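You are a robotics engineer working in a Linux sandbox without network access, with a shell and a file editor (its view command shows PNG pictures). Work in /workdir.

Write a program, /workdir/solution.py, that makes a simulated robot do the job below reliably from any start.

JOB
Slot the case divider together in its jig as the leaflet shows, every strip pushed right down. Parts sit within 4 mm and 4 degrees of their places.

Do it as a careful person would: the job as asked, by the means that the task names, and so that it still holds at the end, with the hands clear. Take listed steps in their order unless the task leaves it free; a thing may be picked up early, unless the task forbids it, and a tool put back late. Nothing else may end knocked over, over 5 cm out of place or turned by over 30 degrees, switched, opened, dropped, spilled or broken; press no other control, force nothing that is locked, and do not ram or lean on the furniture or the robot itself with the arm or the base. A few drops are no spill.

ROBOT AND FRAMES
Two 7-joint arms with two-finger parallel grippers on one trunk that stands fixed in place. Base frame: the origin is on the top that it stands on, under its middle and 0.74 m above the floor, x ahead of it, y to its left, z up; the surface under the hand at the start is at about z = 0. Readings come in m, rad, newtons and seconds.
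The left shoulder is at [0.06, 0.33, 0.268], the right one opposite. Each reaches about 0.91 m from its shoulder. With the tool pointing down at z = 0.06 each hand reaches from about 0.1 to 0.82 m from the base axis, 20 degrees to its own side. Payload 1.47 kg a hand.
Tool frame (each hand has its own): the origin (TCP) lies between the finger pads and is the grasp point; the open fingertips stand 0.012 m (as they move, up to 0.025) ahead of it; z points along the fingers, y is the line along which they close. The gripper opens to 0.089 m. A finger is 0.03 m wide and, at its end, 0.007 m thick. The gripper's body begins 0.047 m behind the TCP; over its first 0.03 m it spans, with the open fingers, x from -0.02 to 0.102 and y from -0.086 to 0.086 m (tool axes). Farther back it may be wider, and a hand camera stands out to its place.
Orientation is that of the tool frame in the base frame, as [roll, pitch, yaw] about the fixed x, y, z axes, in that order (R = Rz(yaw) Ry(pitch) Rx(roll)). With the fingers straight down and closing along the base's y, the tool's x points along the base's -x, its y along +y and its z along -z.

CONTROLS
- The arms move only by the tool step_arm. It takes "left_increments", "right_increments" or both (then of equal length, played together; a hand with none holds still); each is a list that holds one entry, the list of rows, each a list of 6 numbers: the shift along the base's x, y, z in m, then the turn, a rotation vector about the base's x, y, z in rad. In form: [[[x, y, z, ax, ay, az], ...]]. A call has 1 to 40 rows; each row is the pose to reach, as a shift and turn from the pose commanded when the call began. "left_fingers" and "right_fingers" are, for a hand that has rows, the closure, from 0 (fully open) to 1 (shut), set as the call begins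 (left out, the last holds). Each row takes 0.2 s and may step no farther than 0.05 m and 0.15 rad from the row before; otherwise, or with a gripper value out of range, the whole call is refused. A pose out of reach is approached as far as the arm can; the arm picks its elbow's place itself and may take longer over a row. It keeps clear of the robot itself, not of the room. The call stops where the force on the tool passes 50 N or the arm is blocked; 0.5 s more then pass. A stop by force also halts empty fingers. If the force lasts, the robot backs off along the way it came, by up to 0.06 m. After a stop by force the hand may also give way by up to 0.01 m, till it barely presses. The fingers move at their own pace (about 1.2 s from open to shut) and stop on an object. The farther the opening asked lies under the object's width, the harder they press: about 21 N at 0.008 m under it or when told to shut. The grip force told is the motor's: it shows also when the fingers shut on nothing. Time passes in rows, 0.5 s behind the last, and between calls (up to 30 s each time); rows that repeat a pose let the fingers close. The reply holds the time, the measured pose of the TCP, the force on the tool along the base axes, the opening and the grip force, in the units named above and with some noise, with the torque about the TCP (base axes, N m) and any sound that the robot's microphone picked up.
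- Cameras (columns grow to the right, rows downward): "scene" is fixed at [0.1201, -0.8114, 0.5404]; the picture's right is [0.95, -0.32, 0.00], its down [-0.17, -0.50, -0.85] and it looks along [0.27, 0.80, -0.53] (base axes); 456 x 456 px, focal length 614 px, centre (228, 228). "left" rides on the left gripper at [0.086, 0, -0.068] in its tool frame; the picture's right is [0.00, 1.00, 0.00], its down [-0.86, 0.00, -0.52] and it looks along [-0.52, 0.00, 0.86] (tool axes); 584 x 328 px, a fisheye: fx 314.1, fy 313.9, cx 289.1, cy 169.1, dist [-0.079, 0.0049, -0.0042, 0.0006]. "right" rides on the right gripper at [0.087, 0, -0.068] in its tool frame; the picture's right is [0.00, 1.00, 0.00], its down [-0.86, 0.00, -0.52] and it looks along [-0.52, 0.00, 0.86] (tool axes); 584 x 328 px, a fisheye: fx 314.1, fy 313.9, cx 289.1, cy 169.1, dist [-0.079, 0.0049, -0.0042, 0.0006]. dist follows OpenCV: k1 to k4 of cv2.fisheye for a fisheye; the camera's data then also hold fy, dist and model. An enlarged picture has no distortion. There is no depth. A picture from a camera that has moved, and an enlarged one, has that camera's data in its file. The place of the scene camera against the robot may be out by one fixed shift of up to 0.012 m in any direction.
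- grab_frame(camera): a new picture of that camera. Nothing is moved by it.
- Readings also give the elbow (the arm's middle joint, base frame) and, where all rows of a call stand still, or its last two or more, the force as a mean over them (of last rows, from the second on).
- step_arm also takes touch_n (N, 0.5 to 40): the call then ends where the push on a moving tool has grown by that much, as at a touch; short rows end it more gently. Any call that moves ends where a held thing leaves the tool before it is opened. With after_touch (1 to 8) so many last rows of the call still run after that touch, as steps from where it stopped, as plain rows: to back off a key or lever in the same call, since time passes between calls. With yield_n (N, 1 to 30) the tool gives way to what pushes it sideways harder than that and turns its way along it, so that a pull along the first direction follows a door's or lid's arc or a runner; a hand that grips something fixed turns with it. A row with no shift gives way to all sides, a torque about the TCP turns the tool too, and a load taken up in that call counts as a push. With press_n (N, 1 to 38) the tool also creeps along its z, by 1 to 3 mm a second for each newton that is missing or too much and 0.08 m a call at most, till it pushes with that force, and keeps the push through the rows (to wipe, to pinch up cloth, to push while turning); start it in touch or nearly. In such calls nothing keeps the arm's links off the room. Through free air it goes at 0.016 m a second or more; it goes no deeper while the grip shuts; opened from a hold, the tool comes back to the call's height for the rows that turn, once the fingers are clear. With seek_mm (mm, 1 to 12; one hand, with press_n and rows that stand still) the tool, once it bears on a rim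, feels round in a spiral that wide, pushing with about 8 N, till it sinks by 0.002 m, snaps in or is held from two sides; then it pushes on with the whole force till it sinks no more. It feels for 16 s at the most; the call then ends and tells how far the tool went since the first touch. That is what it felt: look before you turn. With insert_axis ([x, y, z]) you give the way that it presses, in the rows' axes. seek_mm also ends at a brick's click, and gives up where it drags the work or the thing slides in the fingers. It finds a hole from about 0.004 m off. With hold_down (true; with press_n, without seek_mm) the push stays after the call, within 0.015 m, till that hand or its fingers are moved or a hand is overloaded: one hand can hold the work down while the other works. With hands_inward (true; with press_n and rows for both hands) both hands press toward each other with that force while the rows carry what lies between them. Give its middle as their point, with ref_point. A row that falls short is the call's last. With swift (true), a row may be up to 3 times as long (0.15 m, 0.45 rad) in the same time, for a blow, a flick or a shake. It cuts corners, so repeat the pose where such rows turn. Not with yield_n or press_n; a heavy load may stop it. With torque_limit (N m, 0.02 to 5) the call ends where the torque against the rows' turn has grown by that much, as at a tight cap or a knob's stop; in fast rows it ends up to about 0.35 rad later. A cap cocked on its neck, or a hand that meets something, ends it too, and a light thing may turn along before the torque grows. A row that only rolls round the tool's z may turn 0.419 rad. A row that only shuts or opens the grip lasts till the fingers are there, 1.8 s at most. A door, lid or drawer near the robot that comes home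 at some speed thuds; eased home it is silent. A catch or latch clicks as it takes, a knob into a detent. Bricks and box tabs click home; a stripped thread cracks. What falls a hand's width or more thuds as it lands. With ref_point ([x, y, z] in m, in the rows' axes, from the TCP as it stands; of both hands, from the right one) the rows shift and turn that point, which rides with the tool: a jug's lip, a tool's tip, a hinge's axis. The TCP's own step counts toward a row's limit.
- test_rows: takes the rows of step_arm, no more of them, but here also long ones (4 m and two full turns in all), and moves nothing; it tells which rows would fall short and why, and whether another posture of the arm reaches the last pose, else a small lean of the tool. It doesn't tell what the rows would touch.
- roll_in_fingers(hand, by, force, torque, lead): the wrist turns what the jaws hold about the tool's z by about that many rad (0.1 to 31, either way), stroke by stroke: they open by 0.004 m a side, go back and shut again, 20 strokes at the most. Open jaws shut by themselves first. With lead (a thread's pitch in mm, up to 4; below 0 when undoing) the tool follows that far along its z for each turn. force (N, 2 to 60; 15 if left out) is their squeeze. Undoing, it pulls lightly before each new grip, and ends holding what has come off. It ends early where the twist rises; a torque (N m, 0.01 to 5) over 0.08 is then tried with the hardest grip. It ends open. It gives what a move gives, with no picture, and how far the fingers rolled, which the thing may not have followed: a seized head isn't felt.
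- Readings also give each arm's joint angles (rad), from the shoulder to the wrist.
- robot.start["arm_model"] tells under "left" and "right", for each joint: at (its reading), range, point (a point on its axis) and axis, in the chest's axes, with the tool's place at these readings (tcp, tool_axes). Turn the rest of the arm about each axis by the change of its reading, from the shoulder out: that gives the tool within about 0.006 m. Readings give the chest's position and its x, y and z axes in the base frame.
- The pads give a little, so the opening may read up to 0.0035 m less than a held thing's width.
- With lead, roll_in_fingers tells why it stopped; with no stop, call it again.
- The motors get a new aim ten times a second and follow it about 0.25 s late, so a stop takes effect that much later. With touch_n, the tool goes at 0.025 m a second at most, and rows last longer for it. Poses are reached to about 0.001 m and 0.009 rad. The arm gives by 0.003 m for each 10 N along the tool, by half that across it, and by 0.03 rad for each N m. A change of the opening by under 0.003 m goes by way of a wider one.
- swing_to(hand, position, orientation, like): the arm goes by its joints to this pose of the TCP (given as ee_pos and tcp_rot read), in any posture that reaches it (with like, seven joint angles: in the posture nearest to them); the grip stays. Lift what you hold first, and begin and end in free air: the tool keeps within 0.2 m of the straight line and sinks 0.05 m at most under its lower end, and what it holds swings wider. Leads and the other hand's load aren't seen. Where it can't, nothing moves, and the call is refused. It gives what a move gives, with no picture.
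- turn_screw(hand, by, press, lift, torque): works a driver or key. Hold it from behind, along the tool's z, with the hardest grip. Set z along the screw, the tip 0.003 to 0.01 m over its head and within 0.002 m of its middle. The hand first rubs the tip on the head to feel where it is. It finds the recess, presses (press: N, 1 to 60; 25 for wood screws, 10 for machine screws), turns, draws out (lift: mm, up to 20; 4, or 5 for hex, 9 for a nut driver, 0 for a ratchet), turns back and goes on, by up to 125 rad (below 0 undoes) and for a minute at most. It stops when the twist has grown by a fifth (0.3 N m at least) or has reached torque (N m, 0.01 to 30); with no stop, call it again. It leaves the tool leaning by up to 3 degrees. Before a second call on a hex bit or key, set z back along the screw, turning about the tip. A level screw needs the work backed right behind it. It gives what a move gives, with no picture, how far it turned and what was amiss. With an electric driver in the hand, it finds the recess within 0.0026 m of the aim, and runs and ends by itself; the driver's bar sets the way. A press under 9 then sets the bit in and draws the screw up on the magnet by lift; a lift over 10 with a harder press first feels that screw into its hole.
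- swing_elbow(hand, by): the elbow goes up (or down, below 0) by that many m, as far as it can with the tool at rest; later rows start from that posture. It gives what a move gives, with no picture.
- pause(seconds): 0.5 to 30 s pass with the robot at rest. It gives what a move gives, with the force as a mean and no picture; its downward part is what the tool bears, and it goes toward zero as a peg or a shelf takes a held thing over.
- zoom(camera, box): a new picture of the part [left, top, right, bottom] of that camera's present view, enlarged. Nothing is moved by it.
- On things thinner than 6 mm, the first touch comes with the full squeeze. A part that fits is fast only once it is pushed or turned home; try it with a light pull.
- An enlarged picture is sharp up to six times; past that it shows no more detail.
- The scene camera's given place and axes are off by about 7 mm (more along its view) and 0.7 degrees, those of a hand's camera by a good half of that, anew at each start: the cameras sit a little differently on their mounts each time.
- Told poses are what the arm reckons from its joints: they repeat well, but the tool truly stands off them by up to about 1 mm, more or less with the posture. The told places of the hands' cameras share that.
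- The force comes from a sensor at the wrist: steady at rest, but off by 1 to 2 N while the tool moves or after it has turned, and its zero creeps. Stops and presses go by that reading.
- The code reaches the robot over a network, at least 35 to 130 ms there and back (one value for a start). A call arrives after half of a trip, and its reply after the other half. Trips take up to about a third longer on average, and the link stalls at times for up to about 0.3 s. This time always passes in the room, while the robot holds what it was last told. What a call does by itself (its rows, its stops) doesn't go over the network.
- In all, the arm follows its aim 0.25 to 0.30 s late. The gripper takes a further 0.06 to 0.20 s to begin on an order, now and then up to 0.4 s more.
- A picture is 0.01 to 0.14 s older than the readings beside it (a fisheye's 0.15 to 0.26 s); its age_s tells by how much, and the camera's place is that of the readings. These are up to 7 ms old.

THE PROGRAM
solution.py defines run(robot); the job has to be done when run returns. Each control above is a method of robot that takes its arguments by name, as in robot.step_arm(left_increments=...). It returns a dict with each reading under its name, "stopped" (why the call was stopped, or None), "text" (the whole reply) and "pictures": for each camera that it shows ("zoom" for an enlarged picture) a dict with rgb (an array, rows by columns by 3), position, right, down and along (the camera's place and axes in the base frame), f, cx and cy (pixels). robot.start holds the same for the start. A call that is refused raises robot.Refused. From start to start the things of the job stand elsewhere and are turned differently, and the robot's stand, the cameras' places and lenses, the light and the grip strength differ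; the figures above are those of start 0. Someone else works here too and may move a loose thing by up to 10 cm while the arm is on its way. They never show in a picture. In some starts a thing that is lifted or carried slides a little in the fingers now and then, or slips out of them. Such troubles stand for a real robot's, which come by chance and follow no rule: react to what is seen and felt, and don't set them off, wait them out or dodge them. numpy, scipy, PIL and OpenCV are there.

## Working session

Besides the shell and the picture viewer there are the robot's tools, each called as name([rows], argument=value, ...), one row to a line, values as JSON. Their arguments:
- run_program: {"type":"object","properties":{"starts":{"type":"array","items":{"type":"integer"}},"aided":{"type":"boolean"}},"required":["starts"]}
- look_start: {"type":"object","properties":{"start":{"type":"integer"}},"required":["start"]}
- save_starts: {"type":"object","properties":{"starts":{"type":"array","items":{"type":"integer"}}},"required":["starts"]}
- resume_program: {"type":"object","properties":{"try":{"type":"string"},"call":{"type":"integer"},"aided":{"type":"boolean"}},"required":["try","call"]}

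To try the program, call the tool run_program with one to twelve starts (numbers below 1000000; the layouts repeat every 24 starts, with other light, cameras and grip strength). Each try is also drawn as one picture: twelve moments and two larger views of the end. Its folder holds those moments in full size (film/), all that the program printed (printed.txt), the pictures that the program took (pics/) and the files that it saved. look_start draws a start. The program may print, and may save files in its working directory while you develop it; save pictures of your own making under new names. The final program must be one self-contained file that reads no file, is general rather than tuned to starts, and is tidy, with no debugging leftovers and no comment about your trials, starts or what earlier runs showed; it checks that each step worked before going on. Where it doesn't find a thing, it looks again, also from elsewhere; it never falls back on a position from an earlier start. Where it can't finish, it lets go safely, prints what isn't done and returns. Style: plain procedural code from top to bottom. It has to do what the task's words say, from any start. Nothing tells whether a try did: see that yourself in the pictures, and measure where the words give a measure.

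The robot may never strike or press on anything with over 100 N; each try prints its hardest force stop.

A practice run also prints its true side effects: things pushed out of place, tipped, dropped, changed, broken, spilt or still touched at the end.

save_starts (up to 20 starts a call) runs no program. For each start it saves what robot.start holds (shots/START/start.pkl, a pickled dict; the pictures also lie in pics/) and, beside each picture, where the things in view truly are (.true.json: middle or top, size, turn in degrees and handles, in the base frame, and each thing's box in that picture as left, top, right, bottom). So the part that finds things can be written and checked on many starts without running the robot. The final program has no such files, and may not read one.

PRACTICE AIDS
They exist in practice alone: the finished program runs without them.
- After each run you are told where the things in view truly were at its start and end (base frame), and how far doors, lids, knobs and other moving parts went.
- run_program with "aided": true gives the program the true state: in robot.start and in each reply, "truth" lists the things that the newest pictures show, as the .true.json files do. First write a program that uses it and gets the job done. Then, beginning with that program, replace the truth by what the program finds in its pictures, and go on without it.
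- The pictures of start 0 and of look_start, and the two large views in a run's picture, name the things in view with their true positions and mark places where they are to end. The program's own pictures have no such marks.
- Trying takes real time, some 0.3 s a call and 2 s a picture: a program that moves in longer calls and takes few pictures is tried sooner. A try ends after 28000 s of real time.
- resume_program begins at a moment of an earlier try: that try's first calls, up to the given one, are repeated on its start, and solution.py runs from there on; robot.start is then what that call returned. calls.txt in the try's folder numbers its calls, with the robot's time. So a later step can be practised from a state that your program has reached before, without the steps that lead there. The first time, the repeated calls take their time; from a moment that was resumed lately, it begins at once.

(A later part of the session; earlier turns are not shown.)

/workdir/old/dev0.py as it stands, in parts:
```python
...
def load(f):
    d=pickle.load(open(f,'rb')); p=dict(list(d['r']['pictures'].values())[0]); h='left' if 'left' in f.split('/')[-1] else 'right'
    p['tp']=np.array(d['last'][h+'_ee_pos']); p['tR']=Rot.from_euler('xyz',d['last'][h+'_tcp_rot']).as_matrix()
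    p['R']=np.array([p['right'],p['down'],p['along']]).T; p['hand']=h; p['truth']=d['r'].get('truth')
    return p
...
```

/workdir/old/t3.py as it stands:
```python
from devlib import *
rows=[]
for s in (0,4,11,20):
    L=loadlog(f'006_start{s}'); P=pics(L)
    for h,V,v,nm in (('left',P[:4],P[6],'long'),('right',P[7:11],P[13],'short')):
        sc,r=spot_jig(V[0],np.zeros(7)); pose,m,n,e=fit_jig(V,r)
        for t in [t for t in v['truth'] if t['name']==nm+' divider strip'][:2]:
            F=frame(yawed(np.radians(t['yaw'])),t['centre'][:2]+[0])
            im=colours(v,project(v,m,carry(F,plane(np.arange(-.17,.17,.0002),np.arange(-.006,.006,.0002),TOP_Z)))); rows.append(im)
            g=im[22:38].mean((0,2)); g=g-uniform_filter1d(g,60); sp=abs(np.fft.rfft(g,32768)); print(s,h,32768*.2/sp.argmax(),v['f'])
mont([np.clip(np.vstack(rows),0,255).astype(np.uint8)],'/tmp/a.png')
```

```bash
cd /workdir && cat src/m_main.py src/z_dbg.py drop.py devlib.py t3.py
```

```text
# ---------------------------------------------------------------- taking a strip from its stand

def over_jig(cell, hand, pose):
    x, y, _ = carry(inverse(cell["jig"][hand]), pose[:3, 3])
    return abs(x) < BOARD_X and abs(y) < BOARD_Y


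def look_down(cell, hand, middle, radius):
    swing(cell, hand, viewpoint(cell, hand, middle, 0.33, 0.0, 0.25))
    set_fingers(cell, hand, FULL_GAP)
    return look(cell, hand, ring(middle, radius))


def survey(cell, kind):
    """Looks for upright strips on the hand's side of the jig, from several places. The nearest comes first."""
    hand = kind["hand"]
    spots = ((0.02, 0.31), (0.12, 0.29), (-0.08, 0.29), (0.08, 0.45), (-0.06, 0.45))
    middles = [pose[:3, 3] for pose in cell["stock"][kind["name"]][:1]]
    middles += [carry(cell["jig"][hand], [x, SIDE[hand] * y, TOP_Z]) for x, y in spots]
    for _ in range(9):
        middle = middles.pop(0)
        found = spot_standing(look_down(cell, hand, middle, 0.2), middle, kind)
        found = sorted([pose for pose in found if not over_jig(cell, hand, pose)], key=lambda p: SIDE[hand] * p[1, 3])
        print('SURVEY', [(p[:2, 3], round(float(np.degrees(heading(p))), 1)) for p in found])  #DBG
        if found and np.linalg.norm(found[0][:3, 3] - middle) > 0.03:
            middles.insert(0, found[0][:3, 3])
        elif found or not middles:
            break
    cell["stock"][kind["name"]] = found
    return found


def holding(cell, hold):
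    return abs(gap(cell, hold["hand"]) - THICK) < 0.0018


def between_pads(pose):
    """A strip's pose in the tool's frame once the pads have squared it."""
    pitch = np.arctan2(-pose[2, 0], pose[0, 0])
    return frame(turn([0.0, pitch, 0.0]) @ DOWN, pose[:3, 3] * [1, 0, 1])


def take(cell, kind, strip):
    """Grips an upright strip by its top edge, if it is still there. Gives how it is held, or None."""
    hand, at = kind["hand"], kind["grip_at"]
    grip = strip @ frame(DOWN, [at, 0.0, -GRIP_DEPTH])
    travel(cell, {hand: raised(grip, 0.05)}, 0.03, opening=0.03, rest=1)
    view = look(cell, hand, carry(strip, [[at - 0.02, 0, 0], [at + 0.085, 0, 0]]))
    seen, share = trace_line(view, strip, at - 0.01, at + 0.076, 0.006)
    print('TAKE', share, span(strip, seen)); truth(cell, kind, strip)  #DBG
    if share > 0.5 and close(seen, strip, 0.005, 0.05) and move(cell, {hand: grip}, 0.01, rest=1, touch_n=6):
        hold = {"hand": hand, "kind": kind, "pose": between_pads(inverse(tool(cell, hand)) @ strip)}
        set_fingers(cell, hand, 0.0)
        if holding(cell, hold):
            return hold
        set_fingers(cell, hand, 0.03)
    return None


def fetch(cell, kind):
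    """Finds the next strip of a kind in its stand and grips it."""
    for _ in range(5):
        stock = survey(cell, kind)
        if not stock:
            return None
        hold = take(cell, kind, stock[0])
        if hold:
            stock.pop(0)
            return hold
    return None


# ---------------------------------------------------------------- carrying a strip

def held(cell, hold):
    return tool(cell, hold["hand"]) @ hold["pose"]


def steer(cell, hold, strip, other=None, step=0.03, **options):
    """Takes the held strip through free air to a pose, and the other hand to its own."""
    goals = {hold["hand"]: strip @ inverse(hold["pose"])}
    if other is not None:
        goals[OTHER[hold["hand"]]] = other
    return travel(cell, goals, step, **options) and holding(cell, hold)


def measure_hold(cell, hold):
    """Learns from the other hand's camera how the strip sits between the pads."""
    kind, hand = hold["kind"], hold["hand"]
    strip = held(cell, hold)
    view = look(cell, OTHER[hand], ring(carry(strip, [0.0, 0.0, -HEIGHT / 2]), kind["half"] + 0.03))
    score, strip = spot_face(view, strip, kind, 0.04, np.arange(-0.6, 0.6, 0.015))
    strip, share = fit_face([view], strip, kind, [0.01, 1e-5, 0.01, 1e-4, 0.1, 1e-4])
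    print('MEASURE', score, share, span(hold["pose"], inverse(tool(cell, hand)) @ strip)); truth(cell, kind, strip)  #DBG
    if share > 0.45:
        hold["pose"] = between_pads(inverse(tool(cell, hand)) @ strip)
    return share > 0.45


def bring(cell, hold, place):
    """Carries the held strip over its place, measuring it on the way and turning it well short of the leaflet."""
    hand, other = hold["hand"], OTHER[hold["hand"]]
    jig, over = cell["jig"][hand], raised(place, CARRY_LIFT)
    back = min(over[0, 3], jig[0, 3] + 0.12 - hold["kind"]["half"])
    shown = frame(jig[:3, :3], [back, over[1, 3], over[2, 3]])
    here = held(cell, hold)
    lifted = raised(here, max(0.0, over[2, 3] - here[2, 3]))
    if not steer(cell, hold, lifted, step=0.025):
        return False
    if here[0, 3] > back + 0.02 and not steer(cell, hold, shifted(lifted, [back - here[0, 3], 0.0, 0.0])):
        return False
    for tilt in (1.0, 0.8, 1.15):
        watch = viewpoint(cell, other, carry(shown, [0.0, 0.0, -HEIGHT / 2]), 0.35,
                          heading(jig) + SIDE[other] * np.pi / 2, tilt)
        if not steer(cell, hold, shown, watch, rest=1):
            return False
        if measure_hold(cell, hold):
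            turned = shifted(over, [back - over[0, 3], 0.0, 0.0])
            return steer(cell, hold, turned, waiting(other)) and (back == over[0, 3] or steer(cell, hold, over))
    return False


def waiting(hand):
    return frame(yawed(SIDE[hand] * np.pi / 2) @ DOWN, [0.34, 0.3 * SIDE[hand], 0.34])


# ---------------------------------------------------------------- slotting a strip in

def push_home(cell, hold, place):
    """Lowers the strip by stages, giving way to what it feels. Tells whether it came down to the board."""
    kind, hand = hold["kind"], hold["hand"]
    home = place @ inverse(hold["pose"])
    first, *stages = (0.045, 0.0235, 0.018, 0.004) if kind is LONG else (0.09, 0.068, 0.036, 0.004)
    if not (move(cell, {hand: raised(home, first)}, 0.01, rest=3, touch_n=6) and holding(cell, hold)):
        return False
    free, corrections = wrench(cell, hand), 0
    while stages:
        if not (move(cell, {hand: raised(home, stages[0])}, 0.005, rest=2, touch_n=8) and holding(cell, hold)):
            return False
        load = wrench(cell, hand) - free
        tipping = load[3:] @ place[:3, 1]
        if load[2] > 4 or corrections > 4:
            return False
        if kind is LONG and abs(tipping) > 0.17:
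            home, corrections = shifted(home, 0.0009 * np.sign(tipping) * place[:3, 0]), corrections + 1
        elif np.hypot(load[0], load[1]) > 2.5:
            home, corrections = shifted(home, np.r_[load[:2], 0.0] * 0.00015), corrections + 1
        else:
            stages.pop(0)
    move(cell, {hand: raised(home, -0.003)}, 0.002, touch_n=4)
    print('HOME', corrections, tool(cell, hand)[2, 3] - home[2, 3], (home - place @ inverse(hold["pose"]))[:2, 3])  #DBG
    return True


def press_down(cell, hand, kind, place):
    """Presses the strip down near both ends with shut fingers. Tells whether it is felt at its proper height."""
    heights = []
    rise(cell, hand, TOP_Z + TIP + 0.03)
    for side in (1, -1):
        spot = place @ frame(DOWN, [side * (kind["half"] - 0.03), 0.0, TIP])
        travel(cell, {hand: raised(spot, 0.03)}, opening=0.0, rest=1)
        move(cell, {hand: raised(spot, 0.004)}, 0.01, touch_n=8) and move(cell, {hand: raised(spot, -0.006)}, 0.002, touch_n=8)
        heights.append(tool(cell, hand)[2, 3] - spot[2, 3])
        travel(cell, {hand: raised(spot, 0.03)}, 0.02)
    print('PRESS', np.array(heights))  #DBG
    return np.abs(heights).max() < 0.002


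def install(cell, kind, spot):
    hold = fetch(cell, kind)
    if hold is None:
        raise Unfinished(f"no {kind['name']} strip could be taken")
    hand = hold["hand"]
    place = cell["jig"][hand] @ spot
    for _ in range(5):
        if bring(cell, hold, place) and push_home(cell, hold, place):
            set_fingers(cell, hand, 0.02)
            if press_down(cell, hand, kind, place):
                return
            raise Unfinished("not seated")
        if not holding(cell, hold):
            lost(cell, hold)
    raise Unfinished(f"a {kind['name']} strip does not go into its place")


def lost(cell, hold):
    middle = carry(held(cell, hold), [0, 0, -0.04]) * [1, 1, 0] + [0, 0, 0.04]
    print('LOST', hold["kind"]["name"], middle, held(cell, hold)[2, 3])
    hand = "left" if middle[1] > 0 else "right"
    for h in (hold["hand"], OTHER[hold["hand"]]):
        swing(cell, h, parked(h))
        set_fingers(cell, h, FULL_GAP)
    dump(cell, hold, middle)
    for yaw, tilt in ((-1.5, 0.6), (-0.6, 0.5), (0.0, -0.1), (0.6, 0.5), (1.5, 0.6)):
        swing(cell, hand, viewpoint(cell, hand, middle, 0.42, yaw, tilt))
        look(cell, hand, ring(middle, 0.22))
    truth(cell, hold["kind"], frame(np.eye(3), middle))
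    raise Unfinished("dropped")


STEPS = ([(LONG, frame(yawed(-np.pi / 2), [x, 0.0, TOP_Z])) for x in reversed(SHORT["slots"])]
         + [(SHORT, frame(np.eye(3), [0.0, y, TOP_Z])) for y in reversed(LONG["slots"])])


def run(robot):
    cell = new_cell(robot)
    try:
        take_posture(cell)
        measure_jig(cell, "right")
        swing(cell, "right", waiting("right"))
        measure_jig(cell, "left")
        for kind, spot in STEPS:
            other = OTHER[kind["hand"]]
            if not close(tool(cell, other), waiting(other), 0.06, 0.1):
                swing(cell, other, waiting(other))
                set_fingers(cell, other, FULL_GAP)
            install(cell, kind, spot)
        print("DONE")
    except (Unfinished, robot.Refused) as trouble:
        print("Not done:", trouble)
    for hand in SIDE:
        rise(cell, hand, 0.25)
    travel(cell, {hand: parked(hand) for hand in SIDE})


import pickle as _pk, time as _time, traceback as _tb
class _Log:
    def __init__(s, robot):
        s.r = robot; s.Refused = robot.Refused; s.start = robot.start; s.log = [('start', {}, s.pack(robot.start))]
    def pack(s, r):
        d = dict(r)
        d['pictures'] = {k: dict(v, rgb=cv2.imencode('.png', np.ascontiguousarray(v['rgb']))[1]) for k, v in (r.get('pictures') or {}).items()}
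        return d
    def __getattr__(s, name):
        def call(**kw):
            try:
                r = getattr(s.r, name)(**kw)
            except s.Refused as e:
                print('   REFUSED', name, e); raise
            s.log.append((name, kw, s.pack(r)))
            if name in ('step_arm', 'swing_to'):
                for h in ('left', 'right'):
                    if h + '_increments' in kw or kw.get('hand') == h:
                        print('  .', name[:4], h[0], r['clock'], r[h+'_ee_pos'], 'F', r[h+'_wrist_force'], 'T', r[h+'_torque'], 'gap', r[h+'_finger_gap'], *[l[:150] for l in r['text'].split('\n') if not l.startswith(('left_','right_','clock','chest')) and 'allow a turn' not in l])
            return r
        return call
_run = run
def run(robot):
    global LOG
    LOG = _Log(robot)
    import builtins
    out = open('log.txt', 'w')
    def _p(*a):
        builtins.print(f'[{len(LOG.log)-1}]', *a, file=out, flush=True)
        if str(a[0]).startswith(('DONE', 'Done', 'Not done', 'Traceback')): builtins.print(*a)
    globals()['print'] = _p
    np.set_printoptions(precision=4, suppress=True, linewidth=200)
    try:
        _run(LOG)
    except Exception:
        print(_tb.format_exc())
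    finally:
        _pk.dump(LOG.log, open('log.pkl', 'wb'))

def truth(cell, kind, pose):
    near = carry(pose, [0, 0, -0.04])
    T = [t for t in LOG.log[-1][2].get('truth') or [] if t['name'] == kind['name'] + ' divider strip']
    if T:
        t = min(T, key=lambda t: np.linalg.norm(t['centre'] - near))
        print('   truth', t['centre'], t['yaw'], t['tilt'], t['foot_top_z'], 'mine-truth mm', ((near - t['centre']) * 1000).round(1))

def dump(cell, hold, middle):
    _pk.dump(({k: v for k, v in cell.items() if k != 'robot'}, hold, middle), open(f'cell{len(LOG.log)-1}.pkl', 'wb'))

# practice only: lets go of one strip somewhere on its way
_steer, _fetch = steer, fetch
_D = {'n': -1, 'rng': None, 'left': None}
def fetch(cell, kind):
    hold = _fetch(cell, kind)
    if _D['rng'] is None:
        _D['rng'] = np.random.default_rng(int(cell['lens']['left']['rgb'].astype(np.int64).sum()) + SEED)
        _D['which'] = _D['rng'].choice(WHICH, COUNT, replace=False)
    _D['n'] += 1
    _D['left'] = _D['rng'].uniform(0.12, 0.62 if kind is LONG else 0.46) if _D['n'] in _D['which'] else None
    return hold
def steer(cell, hold, strip, other=None, step=0.03, **options):
    if _D['left'] is not None:
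        here = held(cell, hold); s = span(here, strip)
        length = np.linalg.norm(s[:3]) + 0.06 * np.linalg.norm(s[3:])
        if length > _D['left']:
            f = _D['left'] / length; _D['left'] = None
            _steer(cell, hold, stepped(here, s * f), None, step)
            print('INJECT', _D['n'], f)
            _steer(cell, hold, stepped(here, s * min(1, f + 0.03 / length)), None, 0.01, opening=0.012)
            return False
        _D['left'] -= length
    return _steer(cell, hold, strip, other, step, **options)
import pickle,glob,numpy as np,cv2,time,sys
from mont import mont
np.set_printoptions(precision=4,suppress=True,linewidth=200)
for _f in sorted(glob.glob('/workdir/src/[a-y]_*.py')): exec(compile(open(_f).read(),_f,'exec'))
def truth(*a): pass
def loadlog(d):
    L=pickle.load(open(f'/workdir/runs/{d}/log.pkl','rb'))
    for n,kw,r in L:
        for p in r['pictures'].values(): p['rgb']=cv2.imdecode(p['rgb'],1)
    return L
class Stub:
    def __init__(s,L): s.start=L[0][2]
def pics(L,calib=True):
    """{call: view}, cell; views carry calibrated eyes"""
    cell=new_cell(Stub(L)); out={}
    for i,(n,kw,r) in enumerate(L):
        if 'left_ee_pos' in r: cell['now']=r
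        if n in('zoom','grab_frame'):
            p=list(r['pictures'].values())[0]; h=kw['camera']
            out[i]=dict(p,hand=h,call=i,truth=r.get('truth'),hands=[(tool(cell,k),gap(cell,k)) for k in SIDE])
            if h!='scene': out[i].update(tool=tool(cell,h),eye=tool(cell,h)@cell['mount'][h])
    if calib:
        for h in SIDE:
            V=[v for v in out.values() if v['hand']==h]
            pose,c,a=fit_jig(V[:4],spot_jig(V[0])); cell['jig'][h]=pose; cell['mount'][h]=cell['mount'][h]@c
            for v in V: v['eye']=v['eye']@c
    return out,cell
from devlib import *
import re
def case(d):
    L=loadlog(d); P,_=pics(L,False)
    cell,hold,mid=pickle.load(open(sorted(glob.glob(f'runs/{d}/cell*.pkl'))[0],'rb'))
    kind=LONG if hold['kind']['name']=='long' else SHORT
    V=[P[k] for k in list(P)[-5:]]; h=V[0]['hand']
    for v in V: v['eye']=v['tool']@cell['mount'][h]
    n=open(f'runs/{d}/log.txt').read().count('PRESS')
    cell['placed']=STEPS[:n]; cell['stand']={}
    for t in V[2]['truth']:
        for k in (LONG,SHORT):
            if t['name']==k['name']+' strip stand':
                cell['stand'][k['name']]=stand_solid(frame(yawed(np.radians(t['yaw']+90)),[*t['centre'][:2],TOP_Z]),k,k['count']/2-0.5)
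    return V,cell,kind,mid,h
def draw(v,pose,kind,col=(255,0,0),im=None):
    im=v['rgb'].copy() if im is None else im
    p=project(v,carry(pose,np.insert(outline(kind),1,0.0,axis=1)))
    cv2.polylines(im,[np.int32(p*16)],True,col,1,cv2.LINE_AA,4); return im
if __name__=='__main__':
  out=[]
  for d in sys.argv[1:]:
    V,cell,kind,mid,h=case(d); ALL.clear()
    t0=time.time(); S=known_solids(cell,h); sc,pose=spot_loose(V,mid,kind,S)
    c=carry(pose,[0,0,-0.04]); T=min([t for t in V[2]['truth'] if t['name']==kind['name']+' divider strip'],key=lambda t:np.linalg.norm(t['centre']-c))
    other=max([s for s,p in ALL if not (np.linalg.norm(p[:3,3]-pose[:3,3])<0.004)]+[0])
    print(d,kind['name'],'t %.1f'%(time.time()-t0),'score %.2f next %.2f'%(sc,other),'hits',sum(np.linalg.norm(p[:3,3]-pose[:3,3])<0.004 for s,p in ALL),'err',((c-T['centre'])*1000).round(1),'tilt',T['tilt'],np.degrees(np.arccos(pose[2,2])).round(1))
    out.append(draw(V[3],pose,kind)); pickle.dump(pose,open(f'runs/{d}/pose.pkl','wb'))
  mont(out,'t1.png',4,0.75)
```

View /workdir/start0/pics/000_scene.png

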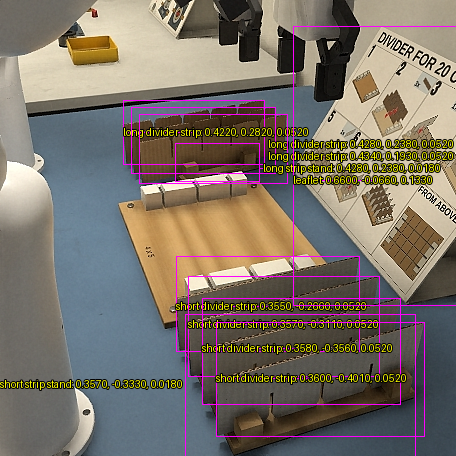

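```bash
cd /workdir && ls runs | tail -50 && cat t5.py && cat mont.py && python3 t3.py 011_start3 011_start10 011_start14 011_start16 011_start17 011_start18 011_start19 011_start20 011_start21 011_start22 011_start23
```

```text
003_start1
004_start1
005_start1
006_start0
006_start11
006_start12
006_start20
006_start4
006_start5
007_start11
008_start11
008_start12
008_start13
008_start9
009_start0
010_start10
010_start12
010_start2
010_start3
010_start6
010_start7
010_start8
010_start9
011_start10
011_start14
011_start15
011_start16
011_start17
011_start18
011_start19
011_start20
011_start21
011_start22
011_start23
011_start3
import devlib
from t3 import *
def variant(name):
    def sil(view,pose,model):
        points,tangents=model
        sight=carry(inverse(pose),view["eye"][:3,3])-points
        out=(unit(sight)*np.cross(tangents,[0.,1,0])).sum(1)
        near=points+np.outer(np.sign(sight[:,1]),[0,THICK/2,0])
        s=points-np.outer(np.sign(sight[:,1]*out),[0,THICK/2,0])
        if name=='sil': return s,tangents
        if name=='mid': return points,tangents
        if name=='near': return near,tangents
        if name=='half': return (near+s)/2,tangents
        if name=='far': return near[out<0.15],tangents[out<0.15]
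    return sil
for k in (LONG,SHORT):
    p,t=face_wire(k,0.01); o=np.cross(t,[0.,1,0]); print(k['name'],o[p[:,0].argmax()])
for d in sys.argv[1:]:
    V,cell,kind,mid,h=case(d); S=known_solids(cell,h); pose=pickle.load(open(f'runs/{d}/pose.pkl','rb'))
    c=carry(pose,[0,0,-0.04]); T=min([t for t in V[2]['truth'] if t['name']==kind['name']+' divider strip'],key=lambda t:np.linalg.norm(t['centre']-c))
    r=[]
    for n in ('sil','mid','near','half','far'):
        devlib.silhouette=variant(n)
        p,_=fit_face(V,pose,kind,[0.01]*3+[0.1]*3,S)
        z=carry(p,list(product([-kind['half'],kind['half']],[-0.0015,0.0015],[0,-0.08])))[:,2]
        r.append('%s %5.1f %5.1f |%4.1f'%(n,(z.min()-T['foot_top_z'][0])*1000,(z.max()-T['foot_top_z'][1])*1000,1000*np.linalg.norm((carry(p,[0,0,-.04])-T['centre'])[:2])))
    print(d[-7:],'%3d'%T['tilt'],'  '.join(r))
import sys, numpy as np
from PIL import Image
def mont(files,out,cols=3,scale=1.0,rot=False):
    ims=[Image.open(f).convert('RGB') if isinstance(f,str) else Image.fromarray(f) for f in files]
    if rot: ims=[i.rotate(180) for i in ims]
    ims=[i.resize((int(i.width*scale),int(i.height*scale)),Image.LANCZOS) for i in ims]
    w=max(i.width for i in ims); h=max(i.height for i in ims)
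    cols=min(cols,len(ims))
    M=Image.new('RGB',(w*cols,h*((len(ims)+cols-1)//cols)))
    for k,i in enumerate(ims): M.paste(i,((k%cols)*w,(k//cols)*h))
    M.save(out)
if __name__=='__main__':
    mont(sys.argv[4:],sys.argv[1],int(sys.argv[2]),float(sys.argv[3]))
011_start3 short t 11.4 score 0.67 next 0.48 hits 12 err [0.3 0.8 1.1] tilt 54 51.9
011_start10 short t 10.1 score 0.57 next 0.33 hits 4 err [-0.3 -0.3 -0.1] tilt 90 92.3
011_start14 short t 11.6 score 0.51 next 0.40 hits 4 err [0.1 0.1 0.5] tilt 0 0.4
011_start16 long t 14.0 score 0.54 next 0.39 hits 10 err [0.1 1.1 1.6] tilt 0 0.3
011_start17 long t 12.8 score 0.64 next 0.45 hits 9 err [-0.8 -0.6  0.5] tilt 45 43.3
011_start18 short t 10.9 score 0.49 next 0.39 hits 3 err [-0.9  0.4  0.7] tilt 0 0.4
011_start19 short t 10.8 score 0.63 next 0.28 hits 2 err [-0.8  0.5  0.9] tilt 90 89.3
011_start20 short t 10.0 score 0.50 next 0.38 hits 5 err [-1.7  0.   1.1] tilt 0 0.3
011_start21 long t 11.1 score 0.50 next 0.37 hits 10 err [-0.6  0.2 -1.7] tilt 0 0.5
011_start22 long t 11.5 score 0.53 next 0.41 hits 7 err [ 0.2 -1.3  0.5] tilt 0 0.1
011_start23 short t 10.7 score 0.53 next 0.43 hits 6 err [-0.8  0.6 -0.3] tilt 0 0.5
```

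View /workdir/t1.png

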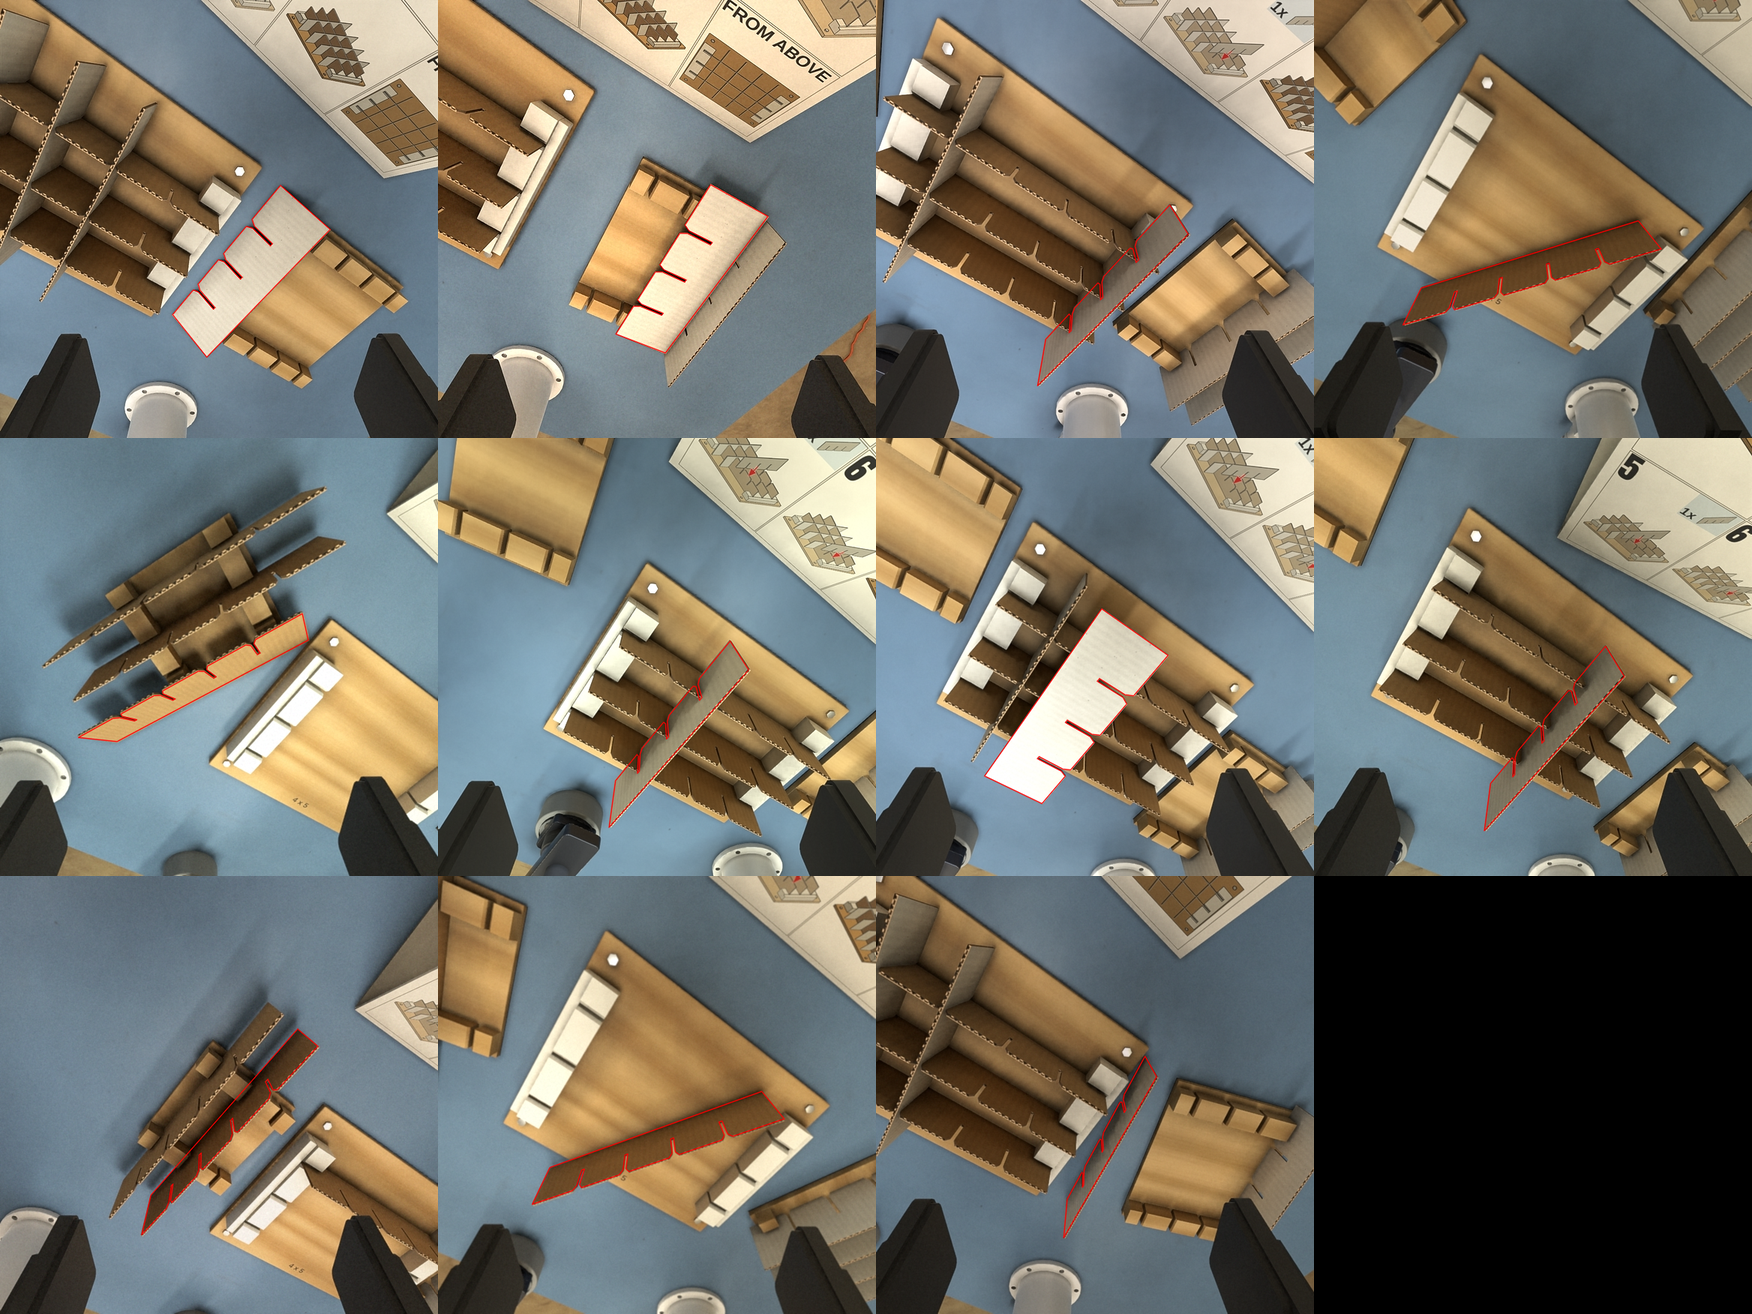

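```bash
cd /workdir && python3 t5.py 011_start3 011_start10 011_start14 011_start16 011_start17 011_start18 011_start19 011_start20 011_start21 011_start22 011_start23; python3 - <<'E'
import pickle
s=pickle.load(open('/workdir/shots/0/start.pkl','rb'))
print(s['arm_model'])
E
```

```text
long [ 1. -0.  0.]
short [ 1. -0.  0.]
_start3  54 sil  -0.2   2.5 | 0.9  mid   1.4   1.6 | 1.0  near   0.2   0.3 | 0.4  half  -0.1   1.4 | 0.6  far   0.2   0.7 | 0.4
start10  90 sil  -1.7   2.1 | 0.4  mid   0.3   1.7 | 0.3  near  -1.2   0.2 | 0.3  half  -1.2   1.0 | 0.3  far  -1.3   0.0 | 0.5
start14   0 sil   0.1   1.0 | 0.2  mid   0.9   1.5 | 1.0  near   1.9   2.8 | 0.4  half   1.1   1.5 | 0.2  far   1.0   1.3 | 0.3
start16   0 sil   0.9   2.5 | 1.1  mid   0.0   0.1 | 0.8  near   2.3   3.2 | 0.7  half   1.4   2.0 | 0.6  far   1.8   3.2 | 0.8
start17  45 sil  -0.8   0.8 | 1.0  mid   0.7   0.3 | 1.1  near  -0.4  -0.7 | 0.6  half  -0.5   0.0 | 0.7  far  -0.6   0.1 | 0.8
start18   0 sil   0.6   0.8 | 0.9  mid  -0.4   0.3 | 0.8  near   1.8   2.0 | 0.8  half   0.9   1.0 | 0.8  far   0.9   1.0 | 0.8
start19  90 sil   0.7   2.1 | 1.0  mid   2.0   2.5 | 1.0  near   0.5   1.0 | 1.0  half   0.8   1.6 | 1.0  far   1.0   1.2 | 1.2
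start20   0 sil   0.5   1.7 | 1.7  mid   1.2   2.2 | 1.9  near   2.6   3.3 | 1.3  half   1.4   2.3 | 1.5  far   1.3   2.0 | 1.6
start21   0 sil  -1.3  -0.9 | 0.6  mid  -0.5   0.1 | 0.6  near   2.2   2.4 | 0.8  half   0.1   0.1 | 0.8  far  -0.3  -0.0 | 0.9
start22   0 sil   0.2   0.9 | 1.4  mid  -0.8   1.0 | 1.7  near   3.5   5.4 | 0.4  half   0.9   2.3 | 1.4  far   0.4   1.9 | 0.6
start23   0 sil  -0.6  -0.3 | 1.0  mid   1.2   1.8 | 1.5  near   2.6   3.8 | 0.7  half   0.7   1.2 | 0.7  far  -1.0  -0.3 | 0.8
{'left': {'at': [0.46862, -0.11502, 0.03037, 2.06699, 0.00384, 1.18892, -2.64505], 'range': [[-3.05433, 3.05433], [-2.02458, 2.05949], [-3.05433, 3.05433], [-0.05236, 3.15905], [-3.05433, 3.05433], [-1.65806, 3.10669], [-3.05433, 3.05433]], 'point': [[0.06, 0.33, 0.0], [0.06, 0.33, 0.0], [0.03, 0.3452, 0.2911], [0.0758, 0.3202, 0.2971], [0.3804, 0.1545, 0.2416], [0.3804, 0.1545, 0.2416], [0.4472, 0.1182, 0.1447]], 'axis': [[0.0, 0.0, -1.0], [0.4516, 0.8922, 0.0], [0.1024, -0.0518, -0.9934], [0.4783, 0.8782, 0.0035], [-0.8158, 0.4428, 0.372], [0.477, 0.8789, -0.0001], [-0.0006, 0.0005, 1.0]], 'slides': [False, False, False, False, False, False, False], 'tcp': [0.4473, 0.1182, -0.0051], 'tool_axes': [[-1.0, 0.0008, -0.0006], [0.0008, 1.0, -0.0005], [0.0006, -0.0005, -1.0]]}, 'right': {'at': [1.36537, -0.61418, -0.78732, 2.13192, -0.42289, 1.48004, -2.42217], 'range': [[-3.05433, 3.05433], [-2.02458, 2.05949], [-3.05433, 3.05433], [-0.05236, 3.15905], [-3.05433, 3.05433], [-1.65806, 3.10669], [-3.05433, 3.05433]], 'point': [[0.06, -0.33, 0.0], [0.06, -0.33, 0.0], [0.0255, -0.4953, 0.2395], [0.0681, -0.4732, 0.2608], [0.3506, -0.2683, 0.3002], [0.3506, -0.2683, 0.3002], [0.4078, -0.2183, 0.2032]], 'axis': [[0.0, 0.0, 1.0], [-0.979, 0.204, 0.0], [-0.1176, -0.5641, 0.8173],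 [-0.5727, 0.7108, 0.4083], [0.7494, 0.6559, -0.0906], [-0.6586, 0.7525, -0.0004], [0.0004, -0.0003, -1.0]], 'slides': [False, False, False, False, False, False, False], 'tcp': [0.4078, -0.2183, 0.0534], 'tool_axes': [[-1.0, 0.0005, -0.0004], [0.0005, 1.0, -0.0003], [0.0004, -0.0003, -1.0]]}}
```

```bash
cd /workdir && python3 - <<'E'
import json,glob,numpy as np
for s in range(24):
    T={}
    for f in glob.glob(f'shots/{s}/pics/*.true.json'):
        d=json.load(open(f)); d=d if isinstance(d,list) else d.get('things',d)
        for t in d: T[t['name']]=t
    if s==0: print(T['leaflet'])
    print(s,*[f"{n[:5]} {np.round(T[n].get('centre',T[n].get('top'))[:2],3)} {T[n].get('yaw')}" for n in T if 'divider strip' not in n], T.get('leaflet',{}).get('size'))
E
```

```text
{'name': 'leaflet', 'centre': [0.66, -0.066, 0.133], 'size': [0.42, 0.193, 0.265], 'yaw': -93.0, 'tilt': 0, 'foot_top_z': [0.0, 0.265], 'box': [-7, 170, 314, 417]}
0 long  [0.428 0.238] -82.0 leafl [ 0.66  -0.066] -93.0 short [ 0.357 -0.333] -88.0 [0.42, 0.193, 0.265]
1 short [ 0.443 -0.383] -90.0 long  [0.426 0.262] -98.0 leafl [ 0.701 -0.03 ] -86.0 [0.42, 0.193, 0.265]
2 leafl [0.636 0.003] -86.0 long  [0.33  0.249] -90.0 short [ 0.418 -0.377] -94.0 [0.42, 0.193, 0.265]
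3 leafl [ 0.671 -0.141] -94.0 short [ 0.364 -0.385] -92.0 long  [0.3   0.259] -81.0 [0.42, 0.193, 0.265]
4 short [ 0.414 -0.34 ] -79.0 long  [0.41  0.244] -89.0 leafl [ 0.679 -0.04 ] -88.0 [0.42, 0.193, 0.265]
5 short [ 0.371 -0.392] -125.0 long  [0.307 0.259] -93.0 leafl [ 0.67  -0.055] -98.0 [0.42, 0.193, 0.265]
6 leafl [ 0.646 -0.14 ] -98.0 short [ 0.294 -0.387] -79.0 long  [0.407 0.252] -109.0 [0.42, 0.193, 0.265]
7 leafl [ 0.584 -0.105] -95.0 short [ 0.312 -0.384] -117.0 long  [0.347 0.264] -74.0 [0.42, 0.193, 0.265]
8 short [ 0.344 -0.367] -108.0 long  [0.478 0.253] -98.0 leafl [ 0.634 -0.078] -84.0 [0.42, 0.193, 0.265]
9 short [ 0.377 -0.343] -96.0 long  [0.327 0.244] -115.0 leafl [ 0.634 -0.048] -92.0 [0.42, 0.193, 0.265]
10 long  [0.39  0.271] -72.0 leafl [ 0.621 -0.168] -85.0 short [ 0.362 -0.395] -84.0 [0.42, 0.193, 0.265]
11 long  [0.311 0.219] -94.0 short [ 0.301 -0.384] -84.0 leafl [ 0.657 -0.179] -81.0 [0.42, 0.193, 0.265]
12 long  [0.47 0.25] -91.0 short [ 0.452 -0.382] -111.0 leafl [ 0.707 -0.036] -92.0 [0.42, 0.193, 0.265]
13 long  [0.308 0.203] -93.0 leafl [ 0.701 -0.06 ] -89.0 short [ 0.439 -0.347] -75.0 [0.42, 0.193, 0.265]
14 leafl [ 0.63  -0.154] -88.0 short [ 0.334 -0.347] -97.0 long  [0.378 0.221] -75.0 [0.42, 0.193, 0.265]
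15 short [ 0.386 -0.34 ] -84.0 long  [0.292 0.266] -79.0 leafl [ 0.686 -0.035] -82.0 [0.42, 0.193, 0.265]
16 short [ 0.366 -0.328] -85.0 leafl [ 0.607 -0.063] -87.0 long  [0.351 0.228] -109.0 [0.42, 0.193, 0.265]
17 long  [0.41  0.252] -115.0 leafl [ 0.698 -0.068] -90.0 short [ 0.448 -0.368] -81.0 [0.42, 0.193, 0.265]
18 short [ 0.331 -0.344] -89.0 leafl [ 0.569 -0.064] -91.0 long  [0.386 0.254] -80.0 [0.42, 0.193, 0.265]
19 long  [0.426 0.201] -88.0 short [ 0.309 -0.337] -91.0 leafl [ 0.678 -0.171] -94.0 [0.42, 0.193, 0.265]
20 long  [0.452 0.254] -90.0 short [ 0.303 -0.389] -92.0 leafl [ 0.648 -0.167] -80.0 [0.42, 0.193, 0.265]
21 long  [0.392 0.214] -94.0 short [ 0.411 -0.326] -92.0 leafl [ 0.701 -0.039] -87.0 [0.42, 0.193, 0.265]
22 short [ 0.365 -0.38 ] -113.0 long  [0.369 0.238] -77.0 leafl [ 0.681 -0.035] -88.0 [0.42, 0.193, 0.265]
23 short [ 0.405 -0.391] -72.0 long  [0.291 0.246] -71.0 leafl [0.694 0.016] -95.0 [0.42, 0.193, 0.265]
```

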